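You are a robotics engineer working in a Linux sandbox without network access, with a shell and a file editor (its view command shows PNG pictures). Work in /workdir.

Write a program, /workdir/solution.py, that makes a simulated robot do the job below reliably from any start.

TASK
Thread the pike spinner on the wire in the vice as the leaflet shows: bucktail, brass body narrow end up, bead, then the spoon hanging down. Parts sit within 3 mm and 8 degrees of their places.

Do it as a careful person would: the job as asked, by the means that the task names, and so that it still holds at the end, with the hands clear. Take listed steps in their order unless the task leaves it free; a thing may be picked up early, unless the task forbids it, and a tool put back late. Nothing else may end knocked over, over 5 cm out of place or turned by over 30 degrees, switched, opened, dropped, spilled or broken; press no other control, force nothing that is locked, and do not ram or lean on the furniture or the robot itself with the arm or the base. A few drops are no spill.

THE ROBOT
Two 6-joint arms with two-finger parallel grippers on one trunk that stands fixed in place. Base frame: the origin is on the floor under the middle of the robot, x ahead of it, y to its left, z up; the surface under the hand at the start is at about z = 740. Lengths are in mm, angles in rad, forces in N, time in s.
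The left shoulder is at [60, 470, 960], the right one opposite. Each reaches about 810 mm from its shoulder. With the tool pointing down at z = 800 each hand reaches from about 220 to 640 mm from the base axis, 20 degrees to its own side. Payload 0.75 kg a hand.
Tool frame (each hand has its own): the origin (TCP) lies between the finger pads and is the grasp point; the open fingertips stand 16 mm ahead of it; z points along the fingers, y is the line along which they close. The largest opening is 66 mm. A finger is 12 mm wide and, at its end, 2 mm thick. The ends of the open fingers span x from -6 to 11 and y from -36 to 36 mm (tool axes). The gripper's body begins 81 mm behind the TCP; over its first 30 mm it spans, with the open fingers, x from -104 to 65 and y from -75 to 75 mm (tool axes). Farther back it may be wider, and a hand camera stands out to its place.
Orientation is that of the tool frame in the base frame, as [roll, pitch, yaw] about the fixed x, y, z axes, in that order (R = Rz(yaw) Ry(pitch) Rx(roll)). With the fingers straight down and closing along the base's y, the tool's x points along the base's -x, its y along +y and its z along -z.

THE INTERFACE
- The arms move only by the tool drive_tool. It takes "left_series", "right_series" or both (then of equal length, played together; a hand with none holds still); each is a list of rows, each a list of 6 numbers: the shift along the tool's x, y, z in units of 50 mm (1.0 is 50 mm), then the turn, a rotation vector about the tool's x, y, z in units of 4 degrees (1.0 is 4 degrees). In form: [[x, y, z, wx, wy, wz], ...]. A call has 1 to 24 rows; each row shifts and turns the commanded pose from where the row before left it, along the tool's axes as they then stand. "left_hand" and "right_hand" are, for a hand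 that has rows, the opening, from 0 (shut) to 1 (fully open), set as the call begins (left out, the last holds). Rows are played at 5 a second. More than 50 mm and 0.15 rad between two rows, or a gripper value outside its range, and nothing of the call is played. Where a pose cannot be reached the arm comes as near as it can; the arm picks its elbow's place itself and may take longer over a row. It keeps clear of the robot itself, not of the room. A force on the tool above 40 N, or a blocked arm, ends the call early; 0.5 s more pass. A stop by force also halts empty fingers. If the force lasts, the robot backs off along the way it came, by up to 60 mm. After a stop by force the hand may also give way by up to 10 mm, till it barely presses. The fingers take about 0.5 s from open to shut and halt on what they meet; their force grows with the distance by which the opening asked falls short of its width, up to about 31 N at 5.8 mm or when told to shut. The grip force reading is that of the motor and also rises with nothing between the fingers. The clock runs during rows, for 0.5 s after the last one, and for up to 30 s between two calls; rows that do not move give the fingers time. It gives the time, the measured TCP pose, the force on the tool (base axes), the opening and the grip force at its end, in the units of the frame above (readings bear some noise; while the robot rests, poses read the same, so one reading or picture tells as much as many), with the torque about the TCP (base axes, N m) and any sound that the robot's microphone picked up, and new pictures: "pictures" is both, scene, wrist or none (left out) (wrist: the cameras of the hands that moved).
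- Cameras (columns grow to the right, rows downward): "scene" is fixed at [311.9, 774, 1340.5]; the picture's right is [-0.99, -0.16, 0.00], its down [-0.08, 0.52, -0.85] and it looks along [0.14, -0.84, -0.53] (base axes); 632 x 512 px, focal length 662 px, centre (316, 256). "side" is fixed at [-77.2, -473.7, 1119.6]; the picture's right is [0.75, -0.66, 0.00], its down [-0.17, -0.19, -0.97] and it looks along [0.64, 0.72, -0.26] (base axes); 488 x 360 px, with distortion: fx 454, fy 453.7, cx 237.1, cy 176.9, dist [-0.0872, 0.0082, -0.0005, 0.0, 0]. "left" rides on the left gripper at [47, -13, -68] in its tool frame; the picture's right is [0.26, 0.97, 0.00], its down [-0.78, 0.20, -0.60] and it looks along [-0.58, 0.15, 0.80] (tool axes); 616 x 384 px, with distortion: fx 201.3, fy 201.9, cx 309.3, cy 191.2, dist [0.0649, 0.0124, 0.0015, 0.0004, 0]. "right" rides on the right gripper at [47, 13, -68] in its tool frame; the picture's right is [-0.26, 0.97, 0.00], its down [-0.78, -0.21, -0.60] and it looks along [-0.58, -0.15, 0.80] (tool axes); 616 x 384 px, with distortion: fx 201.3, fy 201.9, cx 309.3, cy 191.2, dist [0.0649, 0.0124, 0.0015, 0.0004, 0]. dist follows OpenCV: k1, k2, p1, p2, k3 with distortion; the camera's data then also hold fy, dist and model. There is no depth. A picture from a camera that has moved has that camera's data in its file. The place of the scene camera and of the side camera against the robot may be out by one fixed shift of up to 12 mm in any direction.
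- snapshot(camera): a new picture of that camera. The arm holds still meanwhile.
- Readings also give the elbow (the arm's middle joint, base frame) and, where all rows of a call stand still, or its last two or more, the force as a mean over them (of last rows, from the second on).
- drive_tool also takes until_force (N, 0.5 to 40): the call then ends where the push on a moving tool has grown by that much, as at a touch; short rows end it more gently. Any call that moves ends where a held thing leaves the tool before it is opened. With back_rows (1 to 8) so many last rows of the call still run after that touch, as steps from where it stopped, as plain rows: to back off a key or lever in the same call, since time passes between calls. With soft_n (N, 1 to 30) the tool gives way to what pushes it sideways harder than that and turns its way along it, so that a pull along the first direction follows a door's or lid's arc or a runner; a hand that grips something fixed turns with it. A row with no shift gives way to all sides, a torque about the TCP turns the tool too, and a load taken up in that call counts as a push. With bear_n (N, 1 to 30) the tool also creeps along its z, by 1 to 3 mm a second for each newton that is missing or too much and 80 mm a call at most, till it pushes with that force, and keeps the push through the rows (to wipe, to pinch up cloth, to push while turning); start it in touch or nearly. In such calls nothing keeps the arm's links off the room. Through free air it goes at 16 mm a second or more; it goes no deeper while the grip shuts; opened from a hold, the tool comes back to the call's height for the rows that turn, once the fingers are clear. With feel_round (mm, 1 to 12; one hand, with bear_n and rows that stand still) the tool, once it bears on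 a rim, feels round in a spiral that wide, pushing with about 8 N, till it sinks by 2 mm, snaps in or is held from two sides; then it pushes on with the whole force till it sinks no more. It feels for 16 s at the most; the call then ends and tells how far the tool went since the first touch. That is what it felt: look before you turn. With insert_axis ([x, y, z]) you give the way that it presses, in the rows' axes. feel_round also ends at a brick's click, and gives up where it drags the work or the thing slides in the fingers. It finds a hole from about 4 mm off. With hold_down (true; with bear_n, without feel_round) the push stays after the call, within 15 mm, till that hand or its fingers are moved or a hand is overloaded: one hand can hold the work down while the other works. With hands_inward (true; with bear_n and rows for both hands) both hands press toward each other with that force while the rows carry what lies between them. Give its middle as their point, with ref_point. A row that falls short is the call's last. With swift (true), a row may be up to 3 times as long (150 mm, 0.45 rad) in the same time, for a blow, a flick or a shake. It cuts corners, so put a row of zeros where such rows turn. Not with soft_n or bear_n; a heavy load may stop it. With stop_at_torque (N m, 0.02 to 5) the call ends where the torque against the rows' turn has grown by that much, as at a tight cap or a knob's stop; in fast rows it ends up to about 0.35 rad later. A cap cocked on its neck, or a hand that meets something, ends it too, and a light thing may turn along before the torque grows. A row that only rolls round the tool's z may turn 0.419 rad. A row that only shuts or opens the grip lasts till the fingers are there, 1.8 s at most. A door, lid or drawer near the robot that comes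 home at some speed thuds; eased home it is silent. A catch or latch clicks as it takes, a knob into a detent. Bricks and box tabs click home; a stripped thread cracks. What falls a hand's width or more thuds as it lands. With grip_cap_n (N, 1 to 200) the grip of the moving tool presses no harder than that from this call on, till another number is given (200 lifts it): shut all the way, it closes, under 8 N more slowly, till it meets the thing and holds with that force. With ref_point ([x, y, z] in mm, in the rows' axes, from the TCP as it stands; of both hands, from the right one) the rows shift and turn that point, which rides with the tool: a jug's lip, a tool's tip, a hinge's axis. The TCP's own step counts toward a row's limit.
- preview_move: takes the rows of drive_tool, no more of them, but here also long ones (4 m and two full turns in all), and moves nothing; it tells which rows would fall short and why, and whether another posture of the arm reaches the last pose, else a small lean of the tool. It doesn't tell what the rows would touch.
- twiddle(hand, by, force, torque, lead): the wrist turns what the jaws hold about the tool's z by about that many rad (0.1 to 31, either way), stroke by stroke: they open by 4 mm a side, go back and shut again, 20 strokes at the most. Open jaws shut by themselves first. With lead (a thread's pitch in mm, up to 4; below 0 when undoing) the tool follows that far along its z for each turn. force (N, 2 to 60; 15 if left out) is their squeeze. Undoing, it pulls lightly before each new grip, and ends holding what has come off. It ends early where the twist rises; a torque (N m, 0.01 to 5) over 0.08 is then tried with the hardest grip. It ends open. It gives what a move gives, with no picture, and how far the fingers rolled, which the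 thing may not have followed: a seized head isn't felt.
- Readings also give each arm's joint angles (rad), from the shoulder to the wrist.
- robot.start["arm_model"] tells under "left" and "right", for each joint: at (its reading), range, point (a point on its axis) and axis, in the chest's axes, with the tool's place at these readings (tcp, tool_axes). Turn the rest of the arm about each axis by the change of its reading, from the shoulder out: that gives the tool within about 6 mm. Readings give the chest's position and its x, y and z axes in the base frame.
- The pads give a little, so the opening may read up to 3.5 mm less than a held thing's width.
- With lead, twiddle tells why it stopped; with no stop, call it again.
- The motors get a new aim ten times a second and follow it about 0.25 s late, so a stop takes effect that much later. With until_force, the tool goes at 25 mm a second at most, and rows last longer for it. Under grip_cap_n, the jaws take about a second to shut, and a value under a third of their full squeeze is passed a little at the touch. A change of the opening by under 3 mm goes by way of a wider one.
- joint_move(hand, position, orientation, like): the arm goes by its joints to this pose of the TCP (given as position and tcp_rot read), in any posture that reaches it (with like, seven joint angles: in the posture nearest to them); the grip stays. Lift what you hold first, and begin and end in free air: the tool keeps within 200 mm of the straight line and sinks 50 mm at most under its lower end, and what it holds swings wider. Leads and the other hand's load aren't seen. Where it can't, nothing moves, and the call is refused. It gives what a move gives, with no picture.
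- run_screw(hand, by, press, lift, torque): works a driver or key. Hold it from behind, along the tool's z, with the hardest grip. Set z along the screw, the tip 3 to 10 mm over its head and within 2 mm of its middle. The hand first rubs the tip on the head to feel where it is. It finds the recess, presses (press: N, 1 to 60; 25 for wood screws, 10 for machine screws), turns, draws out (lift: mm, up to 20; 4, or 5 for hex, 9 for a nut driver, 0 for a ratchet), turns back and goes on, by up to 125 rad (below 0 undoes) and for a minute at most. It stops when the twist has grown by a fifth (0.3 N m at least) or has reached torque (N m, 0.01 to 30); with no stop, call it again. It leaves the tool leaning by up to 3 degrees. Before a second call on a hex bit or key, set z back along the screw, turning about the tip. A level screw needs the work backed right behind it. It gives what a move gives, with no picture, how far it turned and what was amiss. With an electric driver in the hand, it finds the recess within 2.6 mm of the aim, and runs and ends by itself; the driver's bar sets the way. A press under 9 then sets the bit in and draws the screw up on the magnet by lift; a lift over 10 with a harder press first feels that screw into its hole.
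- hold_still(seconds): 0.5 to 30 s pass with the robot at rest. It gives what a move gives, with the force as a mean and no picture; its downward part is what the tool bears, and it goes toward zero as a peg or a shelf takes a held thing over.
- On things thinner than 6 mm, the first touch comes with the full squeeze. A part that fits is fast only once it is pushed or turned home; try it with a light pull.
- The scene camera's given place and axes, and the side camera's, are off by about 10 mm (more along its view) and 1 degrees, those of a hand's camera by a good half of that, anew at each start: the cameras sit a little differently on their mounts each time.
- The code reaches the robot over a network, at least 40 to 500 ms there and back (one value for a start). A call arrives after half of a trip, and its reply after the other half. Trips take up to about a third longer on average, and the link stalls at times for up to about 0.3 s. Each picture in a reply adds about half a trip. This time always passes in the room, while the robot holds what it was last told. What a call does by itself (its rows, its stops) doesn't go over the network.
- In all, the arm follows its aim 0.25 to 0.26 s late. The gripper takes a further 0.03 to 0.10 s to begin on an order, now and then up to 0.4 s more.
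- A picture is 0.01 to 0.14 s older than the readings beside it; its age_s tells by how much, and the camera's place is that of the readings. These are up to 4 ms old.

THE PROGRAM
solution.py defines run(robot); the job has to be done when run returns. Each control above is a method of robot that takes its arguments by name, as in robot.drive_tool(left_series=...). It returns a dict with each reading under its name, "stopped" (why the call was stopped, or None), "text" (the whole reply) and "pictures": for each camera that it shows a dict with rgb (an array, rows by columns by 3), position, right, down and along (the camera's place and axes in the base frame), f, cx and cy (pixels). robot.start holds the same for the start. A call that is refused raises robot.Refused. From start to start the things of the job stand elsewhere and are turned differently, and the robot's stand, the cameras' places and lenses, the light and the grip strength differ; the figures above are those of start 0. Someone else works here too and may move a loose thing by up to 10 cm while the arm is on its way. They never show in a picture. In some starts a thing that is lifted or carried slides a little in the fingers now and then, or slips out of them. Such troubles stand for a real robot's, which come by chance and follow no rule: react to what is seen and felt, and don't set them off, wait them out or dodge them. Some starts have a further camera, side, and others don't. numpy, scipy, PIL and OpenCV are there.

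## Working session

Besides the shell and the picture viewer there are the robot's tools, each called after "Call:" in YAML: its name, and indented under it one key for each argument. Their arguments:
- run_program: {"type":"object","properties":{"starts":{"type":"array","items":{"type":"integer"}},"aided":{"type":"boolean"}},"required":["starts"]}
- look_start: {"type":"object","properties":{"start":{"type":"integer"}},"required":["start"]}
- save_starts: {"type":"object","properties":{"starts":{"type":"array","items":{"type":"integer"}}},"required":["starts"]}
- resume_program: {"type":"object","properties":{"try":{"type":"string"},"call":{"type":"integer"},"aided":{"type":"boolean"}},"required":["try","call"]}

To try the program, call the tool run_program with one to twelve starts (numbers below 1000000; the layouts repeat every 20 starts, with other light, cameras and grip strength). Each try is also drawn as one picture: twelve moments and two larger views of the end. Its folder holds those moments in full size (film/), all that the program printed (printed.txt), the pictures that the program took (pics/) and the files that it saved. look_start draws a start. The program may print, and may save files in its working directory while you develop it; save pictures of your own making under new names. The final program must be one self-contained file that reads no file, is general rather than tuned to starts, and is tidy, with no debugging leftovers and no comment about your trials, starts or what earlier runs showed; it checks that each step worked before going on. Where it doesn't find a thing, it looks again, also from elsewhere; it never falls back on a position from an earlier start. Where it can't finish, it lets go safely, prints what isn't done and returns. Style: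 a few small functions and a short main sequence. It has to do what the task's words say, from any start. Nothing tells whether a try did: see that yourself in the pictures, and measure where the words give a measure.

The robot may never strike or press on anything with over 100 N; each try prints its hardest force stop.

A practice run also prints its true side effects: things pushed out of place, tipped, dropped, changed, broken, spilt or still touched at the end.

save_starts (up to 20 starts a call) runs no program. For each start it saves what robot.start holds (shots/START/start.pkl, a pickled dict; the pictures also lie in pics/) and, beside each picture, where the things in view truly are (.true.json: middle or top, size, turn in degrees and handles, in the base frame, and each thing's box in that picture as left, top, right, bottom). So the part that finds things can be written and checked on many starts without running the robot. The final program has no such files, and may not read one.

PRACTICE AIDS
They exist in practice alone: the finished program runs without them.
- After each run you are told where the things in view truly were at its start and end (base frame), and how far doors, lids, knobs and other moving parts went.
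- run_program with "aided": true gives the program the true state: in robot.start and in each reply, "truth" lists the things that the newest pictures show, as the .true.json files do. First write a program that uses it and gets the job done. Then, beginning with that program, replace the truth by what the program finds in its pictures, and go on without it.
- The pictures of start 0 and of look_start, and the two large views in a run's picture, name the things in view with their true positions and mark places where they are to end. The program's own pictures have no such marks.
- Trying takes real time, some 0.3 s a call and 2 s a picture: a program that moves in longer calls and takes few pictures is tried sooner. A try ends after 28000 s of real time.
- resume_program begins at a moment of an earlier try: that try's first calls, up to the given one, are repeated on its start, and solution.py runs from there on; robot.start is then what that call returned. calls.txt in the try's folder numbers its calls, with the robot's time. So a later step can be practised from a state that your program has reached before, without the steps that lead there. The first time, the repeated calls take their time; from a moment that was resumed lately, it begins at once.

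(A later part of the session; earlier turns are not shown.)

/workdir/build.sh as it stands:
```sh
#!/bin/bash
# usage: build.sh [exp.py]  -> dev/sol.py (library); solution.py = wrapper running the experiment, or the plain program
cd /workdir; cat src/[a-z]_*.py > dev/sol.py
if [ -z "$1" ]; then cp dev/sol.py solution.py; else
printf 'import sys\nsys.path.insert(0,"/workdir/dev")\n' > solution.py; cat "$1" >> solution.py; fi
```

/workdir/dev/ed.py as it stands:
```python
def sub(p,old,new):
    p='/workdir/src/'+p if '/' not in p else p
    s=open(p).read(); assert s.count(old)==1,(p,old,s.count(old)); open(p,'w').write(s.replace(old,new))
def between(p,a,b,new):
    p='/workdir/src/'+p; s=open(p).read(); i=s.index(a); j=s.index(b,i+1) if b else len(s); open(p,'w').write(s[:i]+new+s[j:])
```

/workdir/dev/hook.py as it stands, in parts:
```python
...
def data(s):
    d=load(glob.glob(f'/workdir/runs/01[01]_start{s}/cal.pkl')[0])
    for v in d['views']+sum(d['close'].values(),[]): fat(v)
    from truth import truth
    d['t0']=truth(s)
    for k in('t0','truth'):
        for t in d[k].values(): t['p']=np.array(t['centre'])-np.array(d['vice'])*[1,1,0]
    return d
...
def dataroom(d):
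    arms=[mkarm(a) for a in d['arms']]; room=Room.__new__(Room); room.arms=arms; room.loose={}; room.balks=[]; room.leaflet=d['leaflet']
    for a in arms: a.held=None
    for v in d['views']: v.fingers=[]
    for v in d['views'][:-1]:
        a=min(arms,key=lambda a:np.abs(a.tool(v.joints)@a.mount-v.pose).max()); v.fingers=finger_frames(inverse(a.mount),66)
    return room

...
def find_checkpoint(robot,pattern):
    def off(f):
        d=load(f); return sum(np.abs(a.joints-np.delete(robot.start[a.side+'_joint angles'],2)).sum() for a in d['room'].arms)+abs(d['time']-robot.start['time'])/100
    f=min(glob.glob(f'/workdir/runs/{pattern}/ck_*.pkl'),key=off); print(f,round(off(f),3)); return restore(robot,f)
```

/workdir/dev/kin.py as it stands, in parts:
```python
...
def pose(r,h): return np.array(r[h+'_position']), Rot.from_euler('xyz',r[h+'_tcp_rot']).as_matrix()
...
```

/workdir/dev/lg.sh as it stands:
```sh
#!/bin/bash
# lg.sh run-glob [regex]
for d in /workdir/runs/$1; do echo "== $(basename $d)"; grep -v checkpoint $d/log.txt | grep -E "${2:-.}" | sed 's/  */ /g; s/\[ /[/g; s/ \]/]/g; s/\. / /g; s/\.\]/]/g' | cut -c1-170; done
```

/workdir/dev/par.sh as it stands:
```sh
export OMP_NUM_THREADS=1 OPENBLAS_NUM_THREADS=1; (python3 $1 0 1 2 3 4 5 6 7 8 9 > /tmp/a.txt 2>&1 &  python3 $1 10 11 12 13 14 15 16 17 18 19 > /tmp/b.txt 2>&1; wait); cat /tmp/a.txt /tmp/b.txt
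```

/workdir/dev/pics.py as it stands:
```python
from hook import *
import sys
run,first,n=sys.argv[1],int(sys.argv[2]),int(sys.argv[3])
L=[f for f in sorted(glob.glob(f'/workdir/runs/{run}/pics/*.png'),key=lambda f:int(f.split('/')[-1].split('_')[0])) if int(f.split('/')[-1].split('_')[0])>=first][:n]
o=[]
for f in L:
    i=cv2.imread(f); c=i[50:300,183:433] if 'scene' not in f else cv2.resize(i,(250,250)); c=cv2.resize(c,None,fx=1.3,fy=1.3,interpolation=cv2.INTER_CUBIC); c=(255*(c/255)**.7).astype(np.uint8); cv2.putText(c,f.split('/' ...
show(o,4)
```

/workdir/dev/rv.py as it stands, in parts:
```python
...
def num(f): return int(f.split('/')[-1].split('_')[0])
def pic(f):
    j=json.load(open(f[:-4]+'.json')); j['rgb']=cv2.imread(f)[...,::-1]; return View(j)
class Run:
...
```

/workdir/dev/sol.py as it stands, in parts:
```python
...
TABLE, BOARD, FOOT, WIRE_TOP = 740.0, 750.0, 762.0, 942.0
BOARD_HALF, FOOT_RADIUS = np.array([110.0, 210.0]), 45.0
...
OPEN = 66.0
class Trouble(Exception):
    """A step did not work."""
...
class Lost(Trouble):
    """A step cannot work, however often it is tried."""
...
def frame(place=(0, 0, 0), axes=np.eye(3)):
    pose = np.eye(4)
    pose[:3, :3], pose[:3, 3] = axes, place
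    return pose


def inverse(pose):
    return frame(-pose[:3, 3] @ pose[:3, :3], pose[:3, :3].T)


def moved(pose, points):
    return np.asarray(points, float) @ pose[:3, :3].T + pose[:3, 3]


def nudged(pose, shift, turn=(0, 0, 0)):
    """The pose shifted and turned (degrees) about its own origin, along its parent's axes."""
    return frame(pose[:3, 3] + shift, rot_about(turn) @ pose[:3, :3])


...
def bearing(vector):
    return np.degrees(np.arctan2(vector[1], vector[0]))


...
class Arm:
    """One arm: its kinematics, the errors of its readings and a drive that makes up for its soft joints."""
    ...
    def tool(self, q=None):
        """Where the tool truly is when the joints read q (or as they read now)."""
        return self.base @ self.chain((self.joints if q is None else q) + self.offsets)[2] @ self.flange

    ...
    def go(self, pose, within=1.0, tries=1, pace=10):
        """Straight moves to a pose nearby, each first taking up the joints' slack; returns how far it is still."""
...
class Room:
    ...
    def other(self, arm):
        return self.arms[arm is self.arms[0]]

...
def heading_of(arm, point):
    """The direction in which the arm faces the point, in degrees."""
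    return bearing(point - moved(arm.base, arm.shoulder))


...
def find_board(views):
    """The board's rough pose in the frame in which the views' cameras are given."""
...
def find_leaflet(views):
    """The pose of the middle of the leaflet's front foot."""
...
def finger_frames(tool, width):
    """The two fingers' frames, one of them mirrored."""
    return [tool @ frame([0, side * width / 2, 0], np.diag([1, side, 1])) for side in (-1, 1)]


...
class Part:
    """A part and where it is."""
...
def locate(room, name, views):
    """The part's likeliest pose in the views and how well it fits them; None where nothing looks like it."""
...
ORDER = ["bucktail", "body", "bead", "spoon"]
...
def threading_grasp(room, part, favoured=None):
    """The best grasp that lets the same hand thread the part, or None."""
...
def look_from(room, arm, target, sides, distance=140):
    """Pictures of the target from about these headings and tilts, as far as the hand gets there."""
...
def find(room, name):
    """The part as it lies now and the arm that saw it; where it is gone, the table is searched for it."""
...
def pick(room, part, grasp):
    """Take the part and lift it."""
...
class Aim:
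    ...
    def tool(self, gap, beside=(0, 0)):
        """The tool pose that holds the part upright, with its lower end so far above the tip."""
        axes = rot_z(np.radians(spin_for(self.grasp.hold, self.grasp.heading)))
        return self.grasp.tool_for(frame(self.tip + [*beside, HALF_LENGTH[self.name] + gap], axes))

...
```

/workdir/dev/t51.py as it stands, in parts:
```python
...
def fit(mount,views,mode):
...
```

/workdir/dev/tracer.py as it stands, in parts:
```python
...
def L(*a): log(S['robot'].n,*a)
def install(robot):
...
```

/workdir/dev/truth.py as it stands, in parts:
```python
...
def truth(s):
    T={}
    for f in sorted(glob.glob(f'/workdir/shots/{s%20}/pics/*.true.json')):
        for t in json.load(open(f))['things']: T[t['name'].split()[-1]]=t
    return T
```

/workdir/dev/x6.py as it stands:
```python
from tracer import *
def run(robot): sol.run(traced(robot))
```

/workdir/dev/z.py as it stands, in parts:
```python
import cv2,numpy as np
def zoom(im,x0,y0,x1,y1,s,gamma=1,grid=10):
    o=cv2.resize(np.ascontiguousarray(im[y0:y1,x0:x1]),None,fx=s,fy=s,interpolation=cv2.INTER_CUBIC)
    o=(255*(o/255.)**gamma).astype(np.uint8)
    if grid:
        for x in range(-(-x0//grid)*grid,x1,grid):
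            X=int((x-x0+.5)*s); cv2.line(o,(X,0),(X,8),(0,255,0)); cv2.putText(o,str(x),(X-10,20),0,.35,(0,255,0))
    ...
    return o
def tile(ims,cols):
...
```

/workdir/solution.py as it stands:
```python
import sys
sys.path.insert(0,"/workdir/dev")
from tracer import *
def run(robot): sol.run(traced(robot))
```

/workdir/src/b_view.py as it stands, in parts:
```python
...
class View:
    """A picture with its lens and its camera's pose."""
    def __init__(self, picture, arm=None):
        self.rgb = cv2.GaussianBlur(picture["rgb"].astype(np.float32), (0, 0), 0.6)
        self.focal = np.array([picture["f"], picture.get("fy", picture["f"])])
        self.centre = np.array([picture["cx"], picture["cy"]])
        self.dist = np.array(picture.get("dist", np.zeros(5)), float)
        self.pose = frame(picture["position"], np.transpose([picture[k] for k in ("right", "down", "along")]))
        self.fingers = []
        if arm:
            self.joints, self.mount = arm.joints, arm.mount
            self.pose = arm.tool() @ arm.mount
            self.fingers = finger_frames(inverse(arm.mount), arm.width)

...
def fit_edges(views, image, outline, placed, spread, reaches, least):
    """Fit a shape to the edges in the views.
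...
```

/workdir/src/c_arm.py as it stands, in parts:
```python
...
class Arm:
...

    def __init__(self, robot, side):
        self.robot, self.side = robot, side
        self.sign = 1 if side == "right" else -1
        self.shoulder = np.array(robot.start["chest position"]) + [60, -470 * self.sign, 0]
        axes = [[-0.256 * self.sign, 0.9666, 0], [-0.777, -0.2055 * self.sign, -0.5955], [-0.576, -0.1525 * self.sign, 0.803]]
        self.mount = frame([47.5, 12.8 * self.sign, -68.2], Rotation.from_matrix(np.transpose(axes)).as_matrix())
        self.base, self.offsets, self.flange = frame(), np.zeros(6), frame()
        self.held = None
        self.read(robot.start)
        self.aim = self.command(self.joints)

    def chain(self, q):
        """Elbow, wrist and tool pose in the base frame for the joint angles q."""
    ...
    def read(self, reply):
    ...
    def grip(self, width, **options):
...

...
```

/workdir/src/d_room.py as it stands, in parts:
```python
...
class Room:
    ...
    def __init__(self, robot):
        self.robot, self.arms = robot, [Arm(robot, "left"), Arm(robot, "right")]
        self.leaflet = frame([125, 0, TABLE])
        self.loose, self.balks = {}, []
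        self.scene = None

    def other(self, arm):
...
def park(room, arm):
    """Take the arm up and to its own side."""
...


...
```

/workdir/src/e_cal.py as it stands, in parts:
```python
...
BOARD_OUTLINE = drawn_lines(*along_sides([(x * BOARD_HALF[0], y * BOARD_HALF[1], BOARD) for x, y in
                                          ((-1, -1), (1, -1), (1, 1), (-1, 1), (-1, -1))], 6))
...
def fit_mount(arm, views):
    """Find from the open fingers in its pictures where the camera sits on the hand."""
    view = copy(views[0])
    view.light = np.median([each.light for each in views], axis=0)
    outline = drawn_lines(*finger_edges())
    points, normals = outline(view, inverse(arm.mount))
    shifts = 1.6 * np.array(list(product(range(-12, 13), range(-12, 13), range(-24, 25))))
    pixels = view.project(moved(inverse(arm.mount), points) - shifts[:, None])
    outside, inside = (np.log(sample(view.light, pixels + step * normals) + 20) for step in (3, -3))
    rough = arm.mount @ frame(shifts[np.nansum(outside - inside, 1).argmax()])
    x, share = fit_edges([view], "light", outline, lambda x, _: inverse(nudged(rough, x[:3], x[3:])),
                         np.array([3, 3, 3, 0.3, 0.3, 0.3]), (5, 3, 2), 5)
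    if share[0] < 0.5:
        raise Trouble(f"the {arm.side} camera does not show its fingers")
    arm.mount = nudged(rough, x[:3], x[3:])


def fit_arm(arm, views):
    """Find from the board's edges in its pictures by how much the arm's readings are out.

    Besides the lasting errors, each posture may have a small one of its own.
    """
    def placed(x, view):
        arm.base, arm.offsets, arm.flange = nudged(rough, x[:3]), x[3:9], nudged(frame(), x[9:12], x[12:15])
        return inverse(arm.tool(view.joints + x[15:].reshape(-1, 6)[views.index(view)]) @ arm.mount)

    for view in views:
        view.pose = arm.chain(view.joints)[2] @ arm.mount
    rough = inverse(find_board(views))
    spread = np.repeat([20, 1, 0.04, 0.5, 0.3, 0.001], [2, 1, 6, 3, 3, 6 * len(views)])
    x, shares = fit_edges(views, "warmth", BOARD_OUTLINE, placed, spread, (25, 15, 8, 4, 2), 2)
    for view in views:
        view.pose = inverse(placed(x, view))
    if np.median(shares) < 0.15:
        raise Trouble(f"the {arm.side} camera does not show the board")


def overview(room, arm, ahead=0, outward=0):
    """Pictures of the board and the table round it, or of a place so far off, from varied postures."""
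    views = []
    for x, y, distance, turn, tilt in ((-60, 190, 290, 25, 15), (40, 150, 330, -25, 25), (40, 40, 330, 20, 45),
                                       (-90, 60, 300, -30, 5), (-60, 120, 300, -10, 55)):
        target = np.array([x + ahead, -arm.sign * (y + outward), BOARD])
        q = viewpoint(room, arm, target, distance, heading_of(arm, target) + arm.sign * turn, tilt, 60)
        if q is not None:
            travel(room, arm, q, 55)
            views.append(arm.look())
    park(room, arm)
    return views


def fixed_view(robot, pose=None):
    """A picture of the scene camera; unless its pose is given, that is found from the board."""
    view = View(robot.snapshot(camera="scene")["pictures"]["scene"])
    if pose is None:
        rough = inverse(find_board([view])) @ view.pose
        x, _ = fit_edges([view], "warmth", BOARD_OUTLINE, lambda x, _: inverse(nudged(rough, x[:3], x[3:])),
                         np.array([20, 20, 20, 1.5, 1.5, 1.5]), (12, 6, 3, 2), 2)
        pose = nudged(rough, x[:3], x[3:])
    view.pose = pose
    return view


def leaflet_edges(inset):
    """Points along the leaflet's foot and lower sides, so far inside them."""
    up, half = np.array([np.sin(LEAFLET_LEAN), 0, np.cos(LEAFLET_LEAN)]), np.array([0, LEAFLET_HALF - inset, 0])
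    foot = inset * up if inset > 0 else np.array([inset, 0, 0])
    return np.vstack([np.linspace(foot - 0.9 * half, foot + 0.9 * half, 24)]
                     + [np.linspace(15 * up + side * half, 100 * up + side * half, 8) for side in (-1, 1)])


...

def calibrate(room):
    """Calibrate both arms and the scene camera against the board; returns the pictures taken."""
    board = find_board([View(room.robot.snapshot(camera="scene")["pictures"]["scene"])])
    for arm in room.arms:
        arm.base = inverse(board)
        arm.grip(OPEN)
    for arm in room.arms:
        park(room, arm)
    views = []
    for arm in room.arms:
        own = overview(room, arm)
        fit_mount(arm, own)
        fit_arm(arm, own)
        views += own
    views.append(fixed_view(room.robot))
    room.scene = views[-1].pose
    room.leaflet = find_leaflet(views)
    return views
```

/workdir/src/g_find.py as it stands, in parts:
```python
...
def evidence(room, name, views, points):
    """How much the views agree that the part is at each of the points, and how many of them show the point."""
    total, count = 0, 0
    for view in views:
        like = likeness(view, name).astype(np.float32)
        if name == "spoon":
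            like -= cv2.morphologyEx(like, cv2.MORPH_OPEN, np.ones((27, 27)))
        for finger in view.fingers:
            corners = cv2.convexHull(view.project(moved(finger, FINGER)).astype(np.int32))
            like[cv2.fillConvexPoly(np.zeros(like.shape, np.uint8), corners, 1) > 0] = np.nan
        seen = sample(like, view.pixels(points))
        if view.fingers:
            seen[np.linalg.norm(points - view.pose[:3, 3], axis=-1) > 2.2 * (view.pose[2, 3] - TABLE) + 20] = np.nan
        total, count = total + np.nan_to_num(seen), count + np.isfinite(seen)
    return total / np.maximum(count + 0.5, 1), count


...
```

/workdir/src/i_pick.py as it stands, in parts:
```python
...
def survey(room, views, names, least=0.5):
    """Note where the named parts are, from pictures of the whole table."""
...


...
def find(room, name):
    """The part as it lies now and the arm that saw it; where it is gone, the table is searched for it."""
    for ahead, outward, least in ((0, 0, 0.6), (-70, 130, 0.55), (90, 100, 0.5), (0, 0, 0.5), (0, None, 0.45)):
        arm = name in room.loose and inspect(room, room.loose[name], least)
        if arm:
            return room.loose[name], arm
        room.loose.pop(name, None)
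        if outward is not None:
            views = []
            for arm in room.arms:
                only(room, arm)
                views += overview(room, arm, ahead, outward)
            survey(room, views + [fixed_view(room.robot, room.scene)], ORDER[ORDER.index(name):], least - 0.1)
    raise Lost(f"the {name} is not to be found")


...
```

View /workdir/runs/044_start70/film.png

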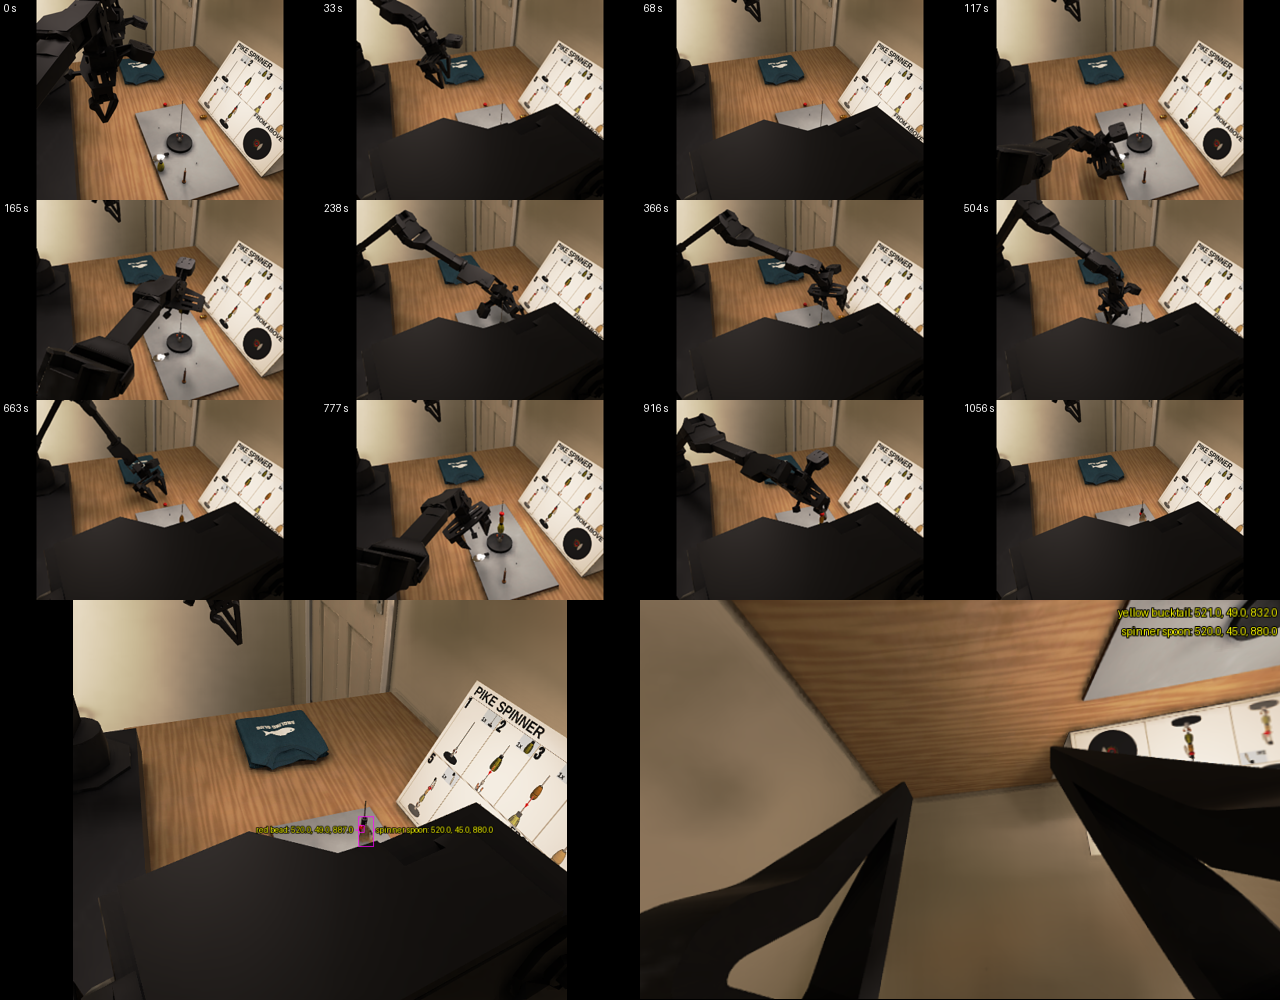

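```bash
cd /workdir; dev/lg.sh '044_start70' 'match|pick|PRINT|relay|set down|shove|bore'; dev/lg.sh '044_start57' 'match|pick|PRINT|relay|set down|shove|bore|swivel|sleeve|seat sp'; dev/lg.sh '044_start68' 'match|pick|PRINT|relay|set down|shove|bore'; dev/lg.sh '044_*' 'SIGHT|==' | grep -B1 SIGHT
```

```text
== 044_start70
51 match bucktail 3 0.89 [-96.4 -83.1 770] [156 0 -156] true [-97 -84 770] y1 t0
51 pick bucktail right -0.2 hold [-1.3 -0 2.64] [-0.64 0 -0.77] heading 48
66 picked w 20.0 hold [-1.65 0.3 1.91]
116 match body 3 0.85 [148.7 109.2 747.6] [0 93 24] true [148 109 747] y-99 t93
116 relay ('left', 14.8, '[-71 120.4 757.3] [20 93 24]')
116 pick body left 0.7 hold [5.32 -0 13.68] [0.74 0 0.67] heading None
131 PRINT Trying again: the left hand stopped: stopped in row 2 (left hand): the held thing left the tool; the commanded pose is now the measured one.
190 match body 3 0.9 [140.5 108.9 747.7] [-6 93 18] true [140 109 747] y-105 t93
190 relay ('left', 14.8, '[-71 120.3 757.2] [14 93 18]')
190 pick body left 0.7 hold [1.07 0 13.68] [-0.74 0 0.67] heading None
202 PRINT Trying again: the fingers do not get round the body.
217 match body 3 0.88 [141.2 109.2 747.6] [-6 94 8] true [140 109 747] y-105 t93
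217 relay ('left', 14.8, '[-71 120.3 757.2] [14 94 8]')
217 pick body left 0.7 hold [5.33 -0 13.68] [0.74 0 0.67] heading None
230 picked w 13.4 hold [4.7 0.29 13.7]
237 set down [-71 120.3 757.2] [14 94 8]
247 match body 3 0.93 [-70 118.7 757.4] [14 93 -23] true [-71 118 757] y-86 t93
247 pick body left -0.7 hold [-0.87 -0 9.86] [-1 0 -0.03] heading -42
263 picked w 13.4 hold [-2.07 -0.16 9.55]
311 match bead 3 0.79 [27.6 231.7 748] [-15 0 15] true [27 231 747] y64 t0
311 bore [27.6 231.7 748] [0 0 180]
311 pick bead left -0.2 hold [3.78 0 10] [-0.64 0 -0.77] heading -42
322 PRINT Trying again: the fingers do not get round the bead.
337 match bead 3 0.84 [27.5 231.4 747.9] [36 0 -36] true [27 231 747] y64 t0
337 bore [27.5 231.4 747.9] [0 0 180]
337 pick bead left -0.1 hold [3.91 0 10] [-0.79 0 -0.62] heading -72
352 picked w 14.2 hold [4.06 -1.23 10.55]
397 match spoon 3 0.95 [-61.3 -38.3 759.3] [10 107 13] true [-83 -41 758] y152 t107
397 pick spoon right 2.3 hold [4.68 0 10.44] [-0.93 0 0.37] heading 38
412 picked w 8.3 hold [4.45 -0.68 10.4]
523 PRINT The spinner is threaded.
== 044_start57
51 match bucktail 3 0.11 [-48.4 185.9 760.4] [-67 105 2] true [3 98 770] y-49 t0
51 pick bucktail left 0.2 hold [-1.3 0 2.64] [-0.64 0 -0.77] heading -37
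63 picked w 20.4 hold [-1.76 0.13 2.39]
117 match body 3 0.83 [-59.2 108.9 764.3] [123 0 -123] true [-60 108 764] y7 t0
117 pick body left -0.2 hold [0.32 0 5.22] [-0.72 0 -0.69] heading -57
130 picked w 13.4 hold [0.63 -0.17 5.81]
178 match bead 3 0.97 [-120.6 -69.8 749.5] [-94 0 94] true [-120 -71 747] y70 t0
178 bore [-120.6 -69.8 749.5] [0 0 180]
178 pick bead left 0.0 hold [3.91 -0 10] [-0.79 0 -0.62] heading -67
189 PRINT Trying again: the fingers do not get round the bead.
204 match bead 3 0.96 [-120.5 -69.9 749.4] [-94 0 94] true [-120 -71 747] y70 t0
204 bore [-120.5 -69.9 749.4] [0 0 180]
204 pick bead left 2.0 hold [3.91 -0 10] [-0.79 0 -0.62] heading -67
215 PRINT Trying again: the fingers do not get round the bead.
230 match bead 3 0.96 [-120.6 -69.8 749.5] [-96 0 96] true [-120 -71 747] y70 t0
230 bore [-120.6 -69.8 749.5] [0 0 180]
230 relay ('right', 15.4, '[-72 -75 756.9] [0 0 180]')
230 pick bead right 0.4 hold [4.2 0 11] [-0.74 0 -0.67] heading None
247 picked w 14.4 hold [4.21 -1.53 10.36]
254 set down [-72 -75 756.9] [0 0 180]
266 match bead 3 0.98 [-69.9 -70.4 758.6] [-8 0 8] true [-70 -71 757] y71 t0
266 bore [-69.9 -70.4 758.6] [0 0 180]
266 pick bead left 0.0 hold [3.85 -0 10] [-0.72 0 -0.69] heading -37
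280 picked w 14.8 hold [4.35 -0.03 10.17]
325 match spoon 3 0.94 [-139.1 -182.4 749.5] [120 107 13] true [-130 -202 748] y-98 t107
325 pick spoon right 0.2 hold [4.57 0 9.74] [-0.98 0 0.17] heading 43
337 picked w 8.2 hold [4.75 -0.66 10.02]
363 swivel right [] w 8.2 at [1.6 0.4 903.8] [161 0 -109] yaw 53
375 seat spoon 2 0.88 [0.2 0.1 901] [40 9 12] yaw 52 true [2 4 880] y55 t8 vice true [0 1 846] y-90 t0
375 sleeve right [-1 0 -0.09] 10
393 swivel right [52 11] w 8.5 at [0.6 -0.1 902.3] [-70 0 81] yaw 11
405 seat spoon 2 0.83 [0.3 0.1 901.2] [18 8 0] yaw 19 true [4 2 880] y18 t8 vice true [0 1 846] y-90 t0
405 sleeve left [-0.82 0 -0.57] -10
429 swivel left [19 -70] w 8.4 at [2.1 1.1 903.4] [-119 0 50] yaw -70
441 seat spoon 2 0.93 [0.4 -0 901.2] [-76 8 3] yaw -73 true [2 -3 880] y-72 t8 vice true [0 1 846] y-90 t0
441 sleeve left [-0.82 0 -0.57] 10
457 swivel left [-73 -90] w 8.2 at [2.1 -0.1 903.3] [-128 1 38] yaw -90
469 seat spoon 2 0.92 [0.5 0.4 901.2] [-81 8 -6] yaw -87 true [0 -3 880] y-86 t8 vice true [0 1 846] y-90 t0
469 PRINT The spinner is threaded.
== 044_start68
51 match bucktail 3 0.26 [-129.6 60.4 750.6] [21 104 2] true [-202 78 760] y178 t0
95 match bucktail 3 0.88 [-199.3 79 759.7] [-128 0 128] true [-202 78 760] y178 t0
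95 pick bucktail left -0.2 hold [-0.71 -0 2.2] [-0.56 0 -0.83] heading -36
107 picked w 20.4 hold [-1.25 -0.11 2.76]
163 match body 3 0.78 [-8.8 102.7 763.2] [-130 0 130] true [-12 102 764] y40 t0
163 pick body left -0.3 hold [1.47 -0 6.68] [-0.56 0 -0.83] heading -36
175 PRINT Trying again: the left hand stopped: stopped in row 6 (left hand): the held thing left the tool; the commanded pose is now the measured one.
232 match body 3 0.96 [-40.1 107.8 756.9] [172 93 4] true [-43 108 757] y82 t93
232 relay ('left', 28, '[-73.1 120.1 757.3] [172 93 4]')
232 pick body left 1.4 hold [3.2 0 11] [-0 0.99 0.1] heading None
246 picked w 0.0 hold [3.48 0.28 11.15]
247 PRINT Trying again: the left hand stopped: stopped in row 1 (left hand): the held thing left the tool; the commanded pose is now the measured one.
304 match body 3 0.94 [-41 107.4 757] [171 93 4] true [-43 107 757] y81 t93
304 relay ('left', 28, '[-73.1 120.2 757.3] [171 93 4]')
304 pick body left 1.4 hold [3.2 0 11] [-0 0.99 0.1] heading None
317 picked w 28.1 hold [2.55 0.02 11.71]
324 set down [-73.1 120.2 757.3] [171 93 4]
334 match body 3 0.92 [-71.4 118.4 756.6] [171 93 1] true [-74 118 757] y81 t93
334 pick body left -0.4 hold [-0.77 -0 10.28] [-1 0 0.07] heading -36
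349 picked w 13.2 hold [-1.16 0.6 10.99]
397 match bead 3 0.87 [-135.3 -173.8 746.5] [140 0 -140] true [-138 -174 747] y-84 t0
397 bore [-135.3 -173.8 746.5] [0 0 180]
397 pick bead left 0.5 hold [4.21 -0 12] [-0.56 0 -0.83] heading -36
411 picked w 14.6 hold [4.32 -0.21 12.25]
459 match spoon 3 0.88 [70.2 154.4 759.3] [-70 107 12] true [61 174 758] y73 t107
459 pick spoon left 1.2 hold [4.66 -0 9.44] [-0.93 0 0.37] heading -36
473 picked w 8.4 hold [5.53 -0.12 9.93]
547 PRINT The spinner is threaded.
== 044_start57
148 SIGHT tip [0.5 1.4 943] mouth [0.1 0.8 -17.5] hold [1.6 0.2 4.8] 0.87 true [-1 1 937] y15 t1
--
== 044_start61
151 SIGHT tip [0.7 -0.1 942.7] mouth [0.5 0.9 -18.4] hold [-0.5 0.1 5] 0.92 true [0 1 937] y63 t1
342 SIGHT tip [0.4 1.8 942.7] mouth [0.5 0.5 -16.1] hold [5.8 0 10.7] 0.8 true [8 1 912] y0 t0
--
== 044_start67
249 SIGHT tip [1.1 0.7 943] mouth [-0.6 1 -17.9] hold [4.1 0.3 10.7] 0.98 true [-1 1 930] y-106 t0
```

```bash
cd /workdir && ls runs/044_start70/ck_* runs/044_start57/ck_*; cat dev/x8.py; cat > dev/x9.py <<'E'
from tracer import *
def run(robot):
    robot,room,d=find_checkpoint(robot,'044_*'); install(robot)
    rr=Arm.run_rows; go=Arm.go
    def g(arm,pose,within=1.0,tries=1,pace=10):
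        for k in range(tries):
            s=go(arm,pose,within,1,pace); L('   go',k,'short',s.round(1),'tool',(s@arm.tool()[:3,:3]).round(1),'F',np.round(arm.force),'tip',moved(arm.tool(),[3.2,0,16]).round(1))
            if np.linalg.norm(s)<within: break
        return s
    Arm.go=g
    try:
        part,arm=find(room,d['k']); grasp=threading_grasp(room,part,arm); pick(room,part,grasp)
    except Trouble as t:
        L(t); robot.snapshot(camera='left'); robot.snapshot(camera='scene')
        w=room.other(grasp.arm); look_from(room,w,part.pose[:3,3],[(heading_of(w,part.pose[:3,3])+a,70) for a in (0,40)],140)
E
./build.sh dev/x9.py
```

```text
runs/044_start57/ck_106.pkl
runs/044_start57/ck_167.pkl
runs/044_start57/ck_194.pkl
runs/044_start57/ck_220.pkl
runs/044_start57/ck_254.pkl
runs/044_start57/ck_316.pkl
runs/044_start57/ck_375.pkl
runs/044_start57/ck_405.pkl
runs/044_start57/ck_42.pkl
runs/044_start57/ck_441.pkl
runs/044_start70/ck_107.pkl
runs/044_start70/ck_143.pkl
runs/044_start70/ck_207.pkl
runs/044_start70/ck_237.pkl
runs/044_start70/ck_299.pkl
runs/044_start70/ck_327.pkl
runs/044_start70/ck_388.pkl
runs/044_start70/ck_42.pkl
runs/044_start70/ck_452.pkl
runs/044_start70/ck_495.pkl
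from tracer import *
def run(robot):
    robot,room,d=find_checkpoint(robot,'039_start[34][54]'); install(robot)
    try: set_blade(room,put_on(room,'spoon')); L('done')
    except Trouble as t: L('PRINT Not done',t)
    recover(room)
```

Call:
resume_program:
  try: "runs/044_start57"
  call: 167
  aided: true

```text
start 57: the program ran to its end; ended at 377 s after 30 calls; force stops 0; side effects: spinner board is still touched; picture: runs/045_start57/film.png
truly, at the start (base frame, mm): yellow bucktail middle [566.0, 226.0, 770.0], turned -46.0 degrees; brass spinner body middle [560.0, 158.0, 764.0], turned 7.0 degrees; red bead middle [500.0, -21.0, 747.0], turned 70.0 degrees; spinner spoon middle [490.0, -152.0, 748.0], turned -98.0 degrees; spinner vice middle [620.0, 50.0, 846.0], turned -90.0 degrees; spinner board middle [620.0, 50.0, 779.0], turned -90.0 degrees
truly, at the end (base frame, mm): yellow bucktail middle [619.0, 51.0, 832.0], turned -87.0 degrees; brass spinner body middle [619.0, 50.0, 866.0], turned 17.0 degrees; red bead middle [500.0, -21.0, 747.0], turned 70.0 degrees; spinner spoon middle [490.0, -152.0, 748.0], turned -98.0 degrees; spinner vice middle [620.0, 50.0, 846.0], turned -90.0 degrees; spinner board middle [620.0, 50.0, 779.0], turned -90.0 degrees; pike spinner leaflet middle [900.0, 52.0, 873.0], turned -86.0 degrees
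/workdir/runs/044_start57/ck_167.pkl 0.135
```

```bash
cd /workdir && dev/lg.sh '045_start57'; cd dev; rm -f ../v/a.png; ls ../runs/045_start57/pics/*.png | tail -9; python3 pics.py 045_start57 $(ls ../runs/045_start57/pics/*.png | tail -6 | head -1 | xargs basename | cut -d_ -f1 | sed 's/^0*//') 6
```

```text
== 045_start57
178 match bead 3 0.97 [-120.6 -69.9 749.4] [-84 0 84] true [-120 -71 747] y70 t0
178 bore [-120.6 -69.9 749.4] [0 0 180]
183 go 0 short [0.4 0.3 -1.3] tool [0.8 0.4 1.1] F [3 -5 -3] tip [-140.1 -64 767.1]
184 go 0 short [0.4 0.2 0.2] tool [-0.4 0.3 0.1] F [-3 6 3] tip [-122 -69.8 750.7]
186 go 0 short [1.5 1.4 -2.1] tool [1 1.8 2.1] F [-8 8 6] tip [-117.1 -73 748]
187 go 1 short [1 3.2 -2.9] tool [2.3 3.4 1.8] F [-6 4 4] tip [-116.5 -74.8 748.8]
188 go 2 short [2 3 -1.6] tool [0.7 3.5 1.8] F [-1 -2 2] tip [-117.5 -74.6 747.5]
189 go 3 short [2.1 3.1 -1.4] tool [0.5 3.6 1.7] F [-3 1 4] tip [-117.6 -74.7 747.3]
189 the fingers do not get round the bead
../runs/045_start57/pics/208_left.png
../runs/045_start57/pics/211_left.png
../runs/045_start57/pics/214_left.png
../runs/045_start57/pics/218_left.png
../runs/045_start57/pics/222_left.png
../runs/045_start57/pics/227_left.png
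../runs/045_start57/pics/228_scene.png
../runs/045_start57/pics/231_right.png
../runs/045_start57/pics/234_right.png
```

View /workdir/v/a.png

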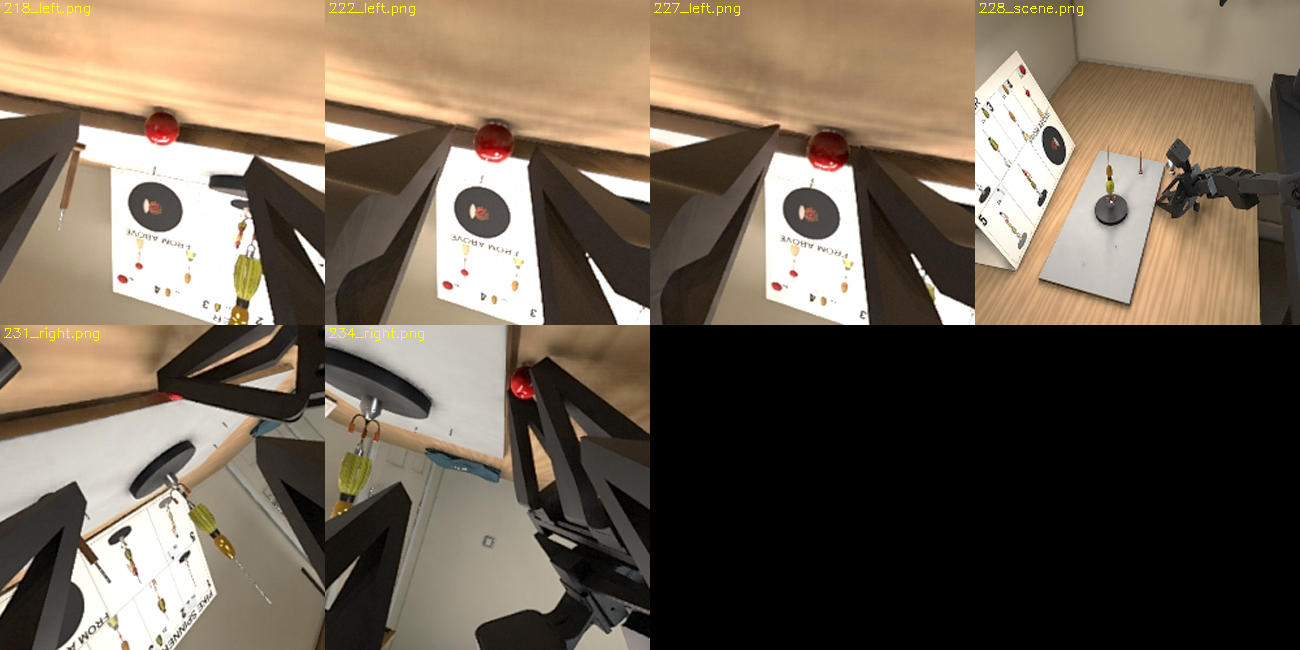

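```bash
cd /workdir && ./build.sh dev/x6.py && cd dev && cat truth.py | head -20; cat > t55.py <<'E'
from rv import *
import os,types
from truth import truth
seen={}
for R in sorted(glob.glob('/workdir/runs/0[34]*_start*')):
    if any(os.path.exists(R+f'/pics/01{k}_left.png') for k in (0,1,2)): seen[int(R.split('start')[-1])]=R
for s,R in sorted(seen.items()):
    fs=[f for f in sorted(glob.glob(R+'/pics/*_scene.png'),key=num)]; fs=[fs[0]]+[f for f in fs if num(f)>20][:1]
    c=np.array(truth(s%20)['vice']['centre'])[:2]; o=[]
    for f in fs:
        b=find_board([pic(f)]); o.append(np.r_[b[:2,3]-c,bearing(b[:3,0])].round())
    if np.abs(np.array(o)*[1,1,4]).max()>32: print(s,*o)
print(len(seen))
E
python3 t55.py
```

```text
import json,glob,numpy as np
def truth(s):
    T={}
    for f in sorted(glob.glob(f'/workdir/shots/{s%20}/pics/*.true.json')):
        for t in json.load(open(f))['things']: T[t['name'].split()[-1]]=t
    return T
28 [-14.  34.   0.] [-14.  38.   0.]
37 [4. 8. 0.] [-200.  168.   16.]
43 [ 40. -28.   0.] [ 40. -24.   2.]
45 [44.  0. -2.] [44.  0. -2.]
54 [-4.  4.  0.] [  -4. -296.    0.]
66 [ 12. -40.  -2.] [ 12. -40.  -2.]
54
```

```bash
cd /workdir/dev && cat > t56.py <<'E'
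from rv import *
import os,types,sys
from truth import truth
seen={}
for R in sorted(glob.glob('/workdir/runs/0[34]*_start*')):
    if any(os.path.exists(R+f'/pics/01{k}_left.png') for k in (0,1,2)): seen[int(R.split('start')[-1])]=R
A=[]
for s,R in sorted(seen.items()):
    c=np.array(truth(s%20)['vice']['centre'])[:2]; o=[]
    for cams in (['scene'],['scene','left','right'],['left','right']):
        b=find_board([pic(R+f'/pics/000_{k}.png') for k in cams]); o.append(np.r_[b[:2,3]-c,bearing(b[:3,0])].round())
    A.append(o)
A=np.array(A); print(A.std(0)); print(np.abs(A).max(0))
E
cat > t57.py <<'E'
from hook import *
import sys
for s in map(int,sys.argv[1:]):
    d=data(s); o=[]
    for V in (d['views'],d['views'][:-1]):
        room=dataroom(d); room.leaflet=l=find_leaflet(V); r=[f'{l[0,3]:.0f},{l[1,3]:.0f},{bearing(l[:3,0]):.1f}']
        for k in ORDER:
            p,f=locate(room,k,V)
            if f>.5: room.loose[k]=Part(k,p)
            c=None if p is None else moved(p,[0,0,0] if k!='spoon' else [7,0,-20.5])
            r.append(f'{f:.2f}/{-1 if p is None else np.linalg.norm(c-d["t0"][k]["p"]):.0f}')
        o.append(' '.join(r))
    print(s,' | '.join(o),flush=True)
E
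python3 t56.py; bash par.sh t57.py
```

```text
[[16.51 16.03  0.54]
 [12.33 13.08  1.3 ]
 [ 9.25 14.17  2.34]]
[[44. 40.  2.]
 [32. 40.  4.]
 [28. 40.  8.]]
0 169,10,-4.0 0.87/1 0.93/1 1.00/0 0.79/2 | 170,13,-3.5 0.87/1 0.93/1 1.00/0 0.79/2
1 168,-3,9.5 0.98/0 0.86/1 0.87/1 0.90/2 | 168,-3,9.0 0.98/0 0.86/1 0.87/1 0.89/2
2 156,23,-1.0 0.98/0 0.89/1 0.99/0 0.92/1 | 156,23,-1.0 0.97/0 0.89/1 0.98/0 0.92/1
3 157,7,2.0 0.93/1 0.91/1 0.86/1 0.87/1 | 157,7,2.0 0.93/1 0.91/1 0.85/1 0.87/1
4 150,-10,-4.5 0.90/0 0.99/0 0.88/1 0.84/1 | 150,-10,-4.5 0.91/0 0.99/0 0.87/1 0.84/1
5 157,-13,-5.0 0.87/1 0.75/4 0.91/0 0.77/1 | 157,-10,-4.5 0.87/1 0.78/4 0.91/0 0.76/1
6 157,3,6.5 0.92/0 0.86/1 0.87/1 0.91/1 | 157,3,6.5 0.92/0 0.86/1 0.87/1 0.91/1
7 154,-24,-2.5 0.88/1 0.79/1 0.95/1 0.85/2 | 156,-23,-2.0 0.86/1 0.80/1 0.95/1 0.85/2
8 164,10,10.0 0.91/1 0.84/1 0.98/1 0.89/3 | 164,10,9.5 0.91/1 0.84/1 0.98/1 0.88/3
9 180,-33,5.0 0.83/1 0.83/2 0.53/3 0.87/1 | 180,-33,5.0 0.83/1 0.83/2 0.57/2 0.87/1
10 186,6,3.0 0.87/3 0.78/4 0.92/1 0.82/2 | 186,3,3.0 0.87/3 0.78/4 0.92/1 0.82/2
11 160,13,-1.5 0.74/0 0.93/1 0.91/1 0.75/0 | 160,13,-1.5 0.75/0 0.93/1 0.91/1 0.75/0
12 154,7,7.5 0.89/1 0.89/2 0.97/1 0.82/2 | 154,4,8.0 0.88/1 0.89/2 0.97/1 0.81/2
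13 170,3,9.5 0.80/1 0.73/1 0.66/1 0.65/2 | 170,3,9.0 0.79/1 0.71/1 0.67/2 0.84/1
14 172,16,-6.0 0.85/1 0.79/1 0.99/1 0.83/1 | 172,16,-6.0 0.85/1 0.77/1 0.99/1 0.83/1
15 151,23,2.5 0.74/2 0.74/1 0.98/1 0.89/1 | 151,23,2.5 0.74/2 0.75/1 0.98/1 0.89/1
16 180,23,3.0 0.73/2 0.91/1 0.74/1 0.84/0 | 180,20,4.0 0.75/2 0.91/1 0.74/1 0.85/0
17 186,-3,4.0 0.75/1 0.81/1 0.86/1 0.94/1 | 186,-3,4.0 0.75/1 0.94/1 0.86/1 0.94/1
18 169,0,-3.5 0.74/4 0.79/1 0.86/1 0.85/1 | 169,0,-3.5 0.75/4 0.79/1 0.86/1 0.85/1
19 162,13,1.0 0.92/1 0.90/1 0.97/0 0.76/1 | 162,13,1.0 0.92/1 0.90/1 0.97/0 0.76/1
```

```bash
cd /workdir/dev && grep -n "\.mount" ../src/*.py | grep -v "arm.mount\|self.mount = frame" ; python3 - <<'E'
from ed import *
sub('b_view.py','''            self.joints, self.mount = arm.joints, arm.mount
            self.pose = arm.tool() @ arm.mount
''','''            self.joints, self.pose = arm.joints, arm.tool() @ arm.mount
''')
sub('c_arm.py','def __init__(self, robot, side):','def __init__(self, robot, side, board):')
sub('c_arm.py','self.base, self.offsets, self.flange = frame(), np.zeros(6), frame()','self.base, self.offsets, self.flange = inverse(board), np.zeros(6), frame()')
sub('d_room.py','''        self.robot, self.arms = robot, [Arm(robot, "left"), Arm(robot, "right")]
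        self.leaflet = frame([125, 0, TABLE])
        self.loose, self.balks = {}, []
        self.scene = None
''','''        board = find_board([View(robot.start["pictures"][camera]) for camera in ("scene", "left", "right")])
        self.arms = [Arm(robot, side, board) for side in ("left", "right")]
        self.leaflet = frame([BOARD_HALF[0] + 15, 0, TABLE])
        self.loose, self.balks = {}, []
''')
sub('e_cal.py','''where the camera sits on the hand."""''','''where the camera sits on the hand; tells whether that worked."""''')
sub('e_cal.py','''    if share[0] < 0.5:
        raise Trouble(f"the {arm.side} camera does not show its fingers")
    arm.mount = nudged(rough, x[:3], x[3:])
''','''    if share[0] < 0.75:
        return False
    arm.mount = nudged(rough, x[:3], x[3:])
    return True
''')
between('e_cal.py','def fit_arm(','def overview(','''def fit_arm(arm, views):
    """Find from the board's edges in its pictures by how much the arm's readings are out; tells whether that worked.

    Besides the lasting errors, each posture may have a small one of its own.
    """
    def placed(x, view):
        model.base, model.offsets, model.flange = nudged(rough, x[:3]), x[3:9], nudged(frame(), x[9:12], x[12:15])
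        return inverse(model.tool(view.joints + x[15:].reshape(-1, 6)[views.index(view)]) @ arm.mount)

    for view in views:
        view.pose = arm.chain(view.joints)[2] @ arm.mount
    model, rough = copy(arm), inverse(find_board(views))
    spread = np.repeat([20, 1, 0.04, 0.5, 0.3, 0.001], [2, 1, 6, 3, 3, 6 * len(views)])
    x, shares = fit_edges(views, "warmth", BOARD_OUTLINE, placed, spread, (25, 15, 8, 4, 2), 2)
    if np.median(shares) < 0.15:
        return False
    for view in views:
        view.pose, view.fingers = inverse(placed(x, view)), finger_frames(inverse(arm.mount), OPEN)
    arm.base, arm.offsets, arm.flange = model.base, model.offsets, model.flange
    return True


''')
between('e_cal.py','def fixed_view(','def leaflet_edges(','')
between('e_cal.py','def calibrate(',None,'''def calibrate_arm(room, arm):
    """Calibrate an arm and its camera, from further places if need be; returns the pictures taken."""
    views = []
    for ahead, outward in ((0, 0), (-50, -70), (-20, 70)):
        views += overview(room, arm, ahead, outward)
        if len(views) > 2 and fit_mount(arm, views) and fit_arm(arm, views):
            return views
    raise Lost(f"the {arm.side} camera does not show the board and the fingers")


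def calibrate(room):
    """Calibrate both arms against the board and find the leaflet; returns the pictures taken."""
    for arm in room.arms:
        arm.grip(OPEN)
        park(room, arm)
    views = [view for arm in room.arms for view in calibrate_arm(room, arm)]
    room.leaflet = find_leaflet(views)
    return views


''')
sub('i_pick.py','survey(room, views + [fixed_view(room.robot, room.scene)], ORDER','survey(room, views, ORDER')
sub('g_find.py','''        if view.fingers:
            seen[np.linalg.norm(points - view.pose[:3, 3], axis=-1) > 2.2 * (view.pose[2, 3] - TABLE) + 20] = np.nan
''','''        seen[np.linalg.norm(points - view.pose[:3, 3], axis=-1) > 2.2 * (view.pose[2, 3] - TABLE) + 20] = np.nan
''')
E
grep -n "room.robot\|\.scene\|view.mount" ../src/*.py; cat > t58.py <<'E'
from rv import *
import os,types,sys
from truth import truth
exec(open('t51.py').read().split('def fit(')[0])
# shares of the arm fit on recorded overviews
fe=sol.fit_edges; sh=[]
def g(*a):
    o=fe(*a); sh.append(o[1]); return o
sol.fit_edges=g
for R in sorted(glob.glob('/workdir/runs/044_start*'))[:12]:
    r=Run(R.split('/')[-1],42); o=[]
    for arm in r.room.arms:
        V=[r.view(f) for f in r.files if 0<num(f)<53 and arm.side in f][:5]
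        a=copy(arm); ok=fit_mount(a,V) and fit_arm(a,V); o.append(f'{ok} {np.median(sh[-1]):.2f} {np.abs(a.tool()-arm.tool()).max():.1f}')
    print(R[-7:],*o)
E
cd .. && ./build.sh dev/x6.py && cd dev && python3 t58.py
```

```text
start57 True 0.70 0.3 True 0.68 1.4
start60 True 0.64 0.3 True 0.74 0.8
start61 True 0.74 0.9 True 0.57 1.0
start62 True 0.65 0.5 True 0.70 0.6
start65 True 0.68 1.2 True 0.71 0.1
start66 True 0.73 0.7 True 0.54 1.0
start67 True 0.66 0.6 True 0.70 0.6
start68 True 0.67 0.5 True 0.71 0.9
start69 True 0.68 0.3 True 0.74 0.7
start70 True 0.70 0.2 True 0.69 0.7
start71 True 0.66 0.3 True 0.81 0.2
start73 True 0.68 0.2 True 0.68 0.8
```

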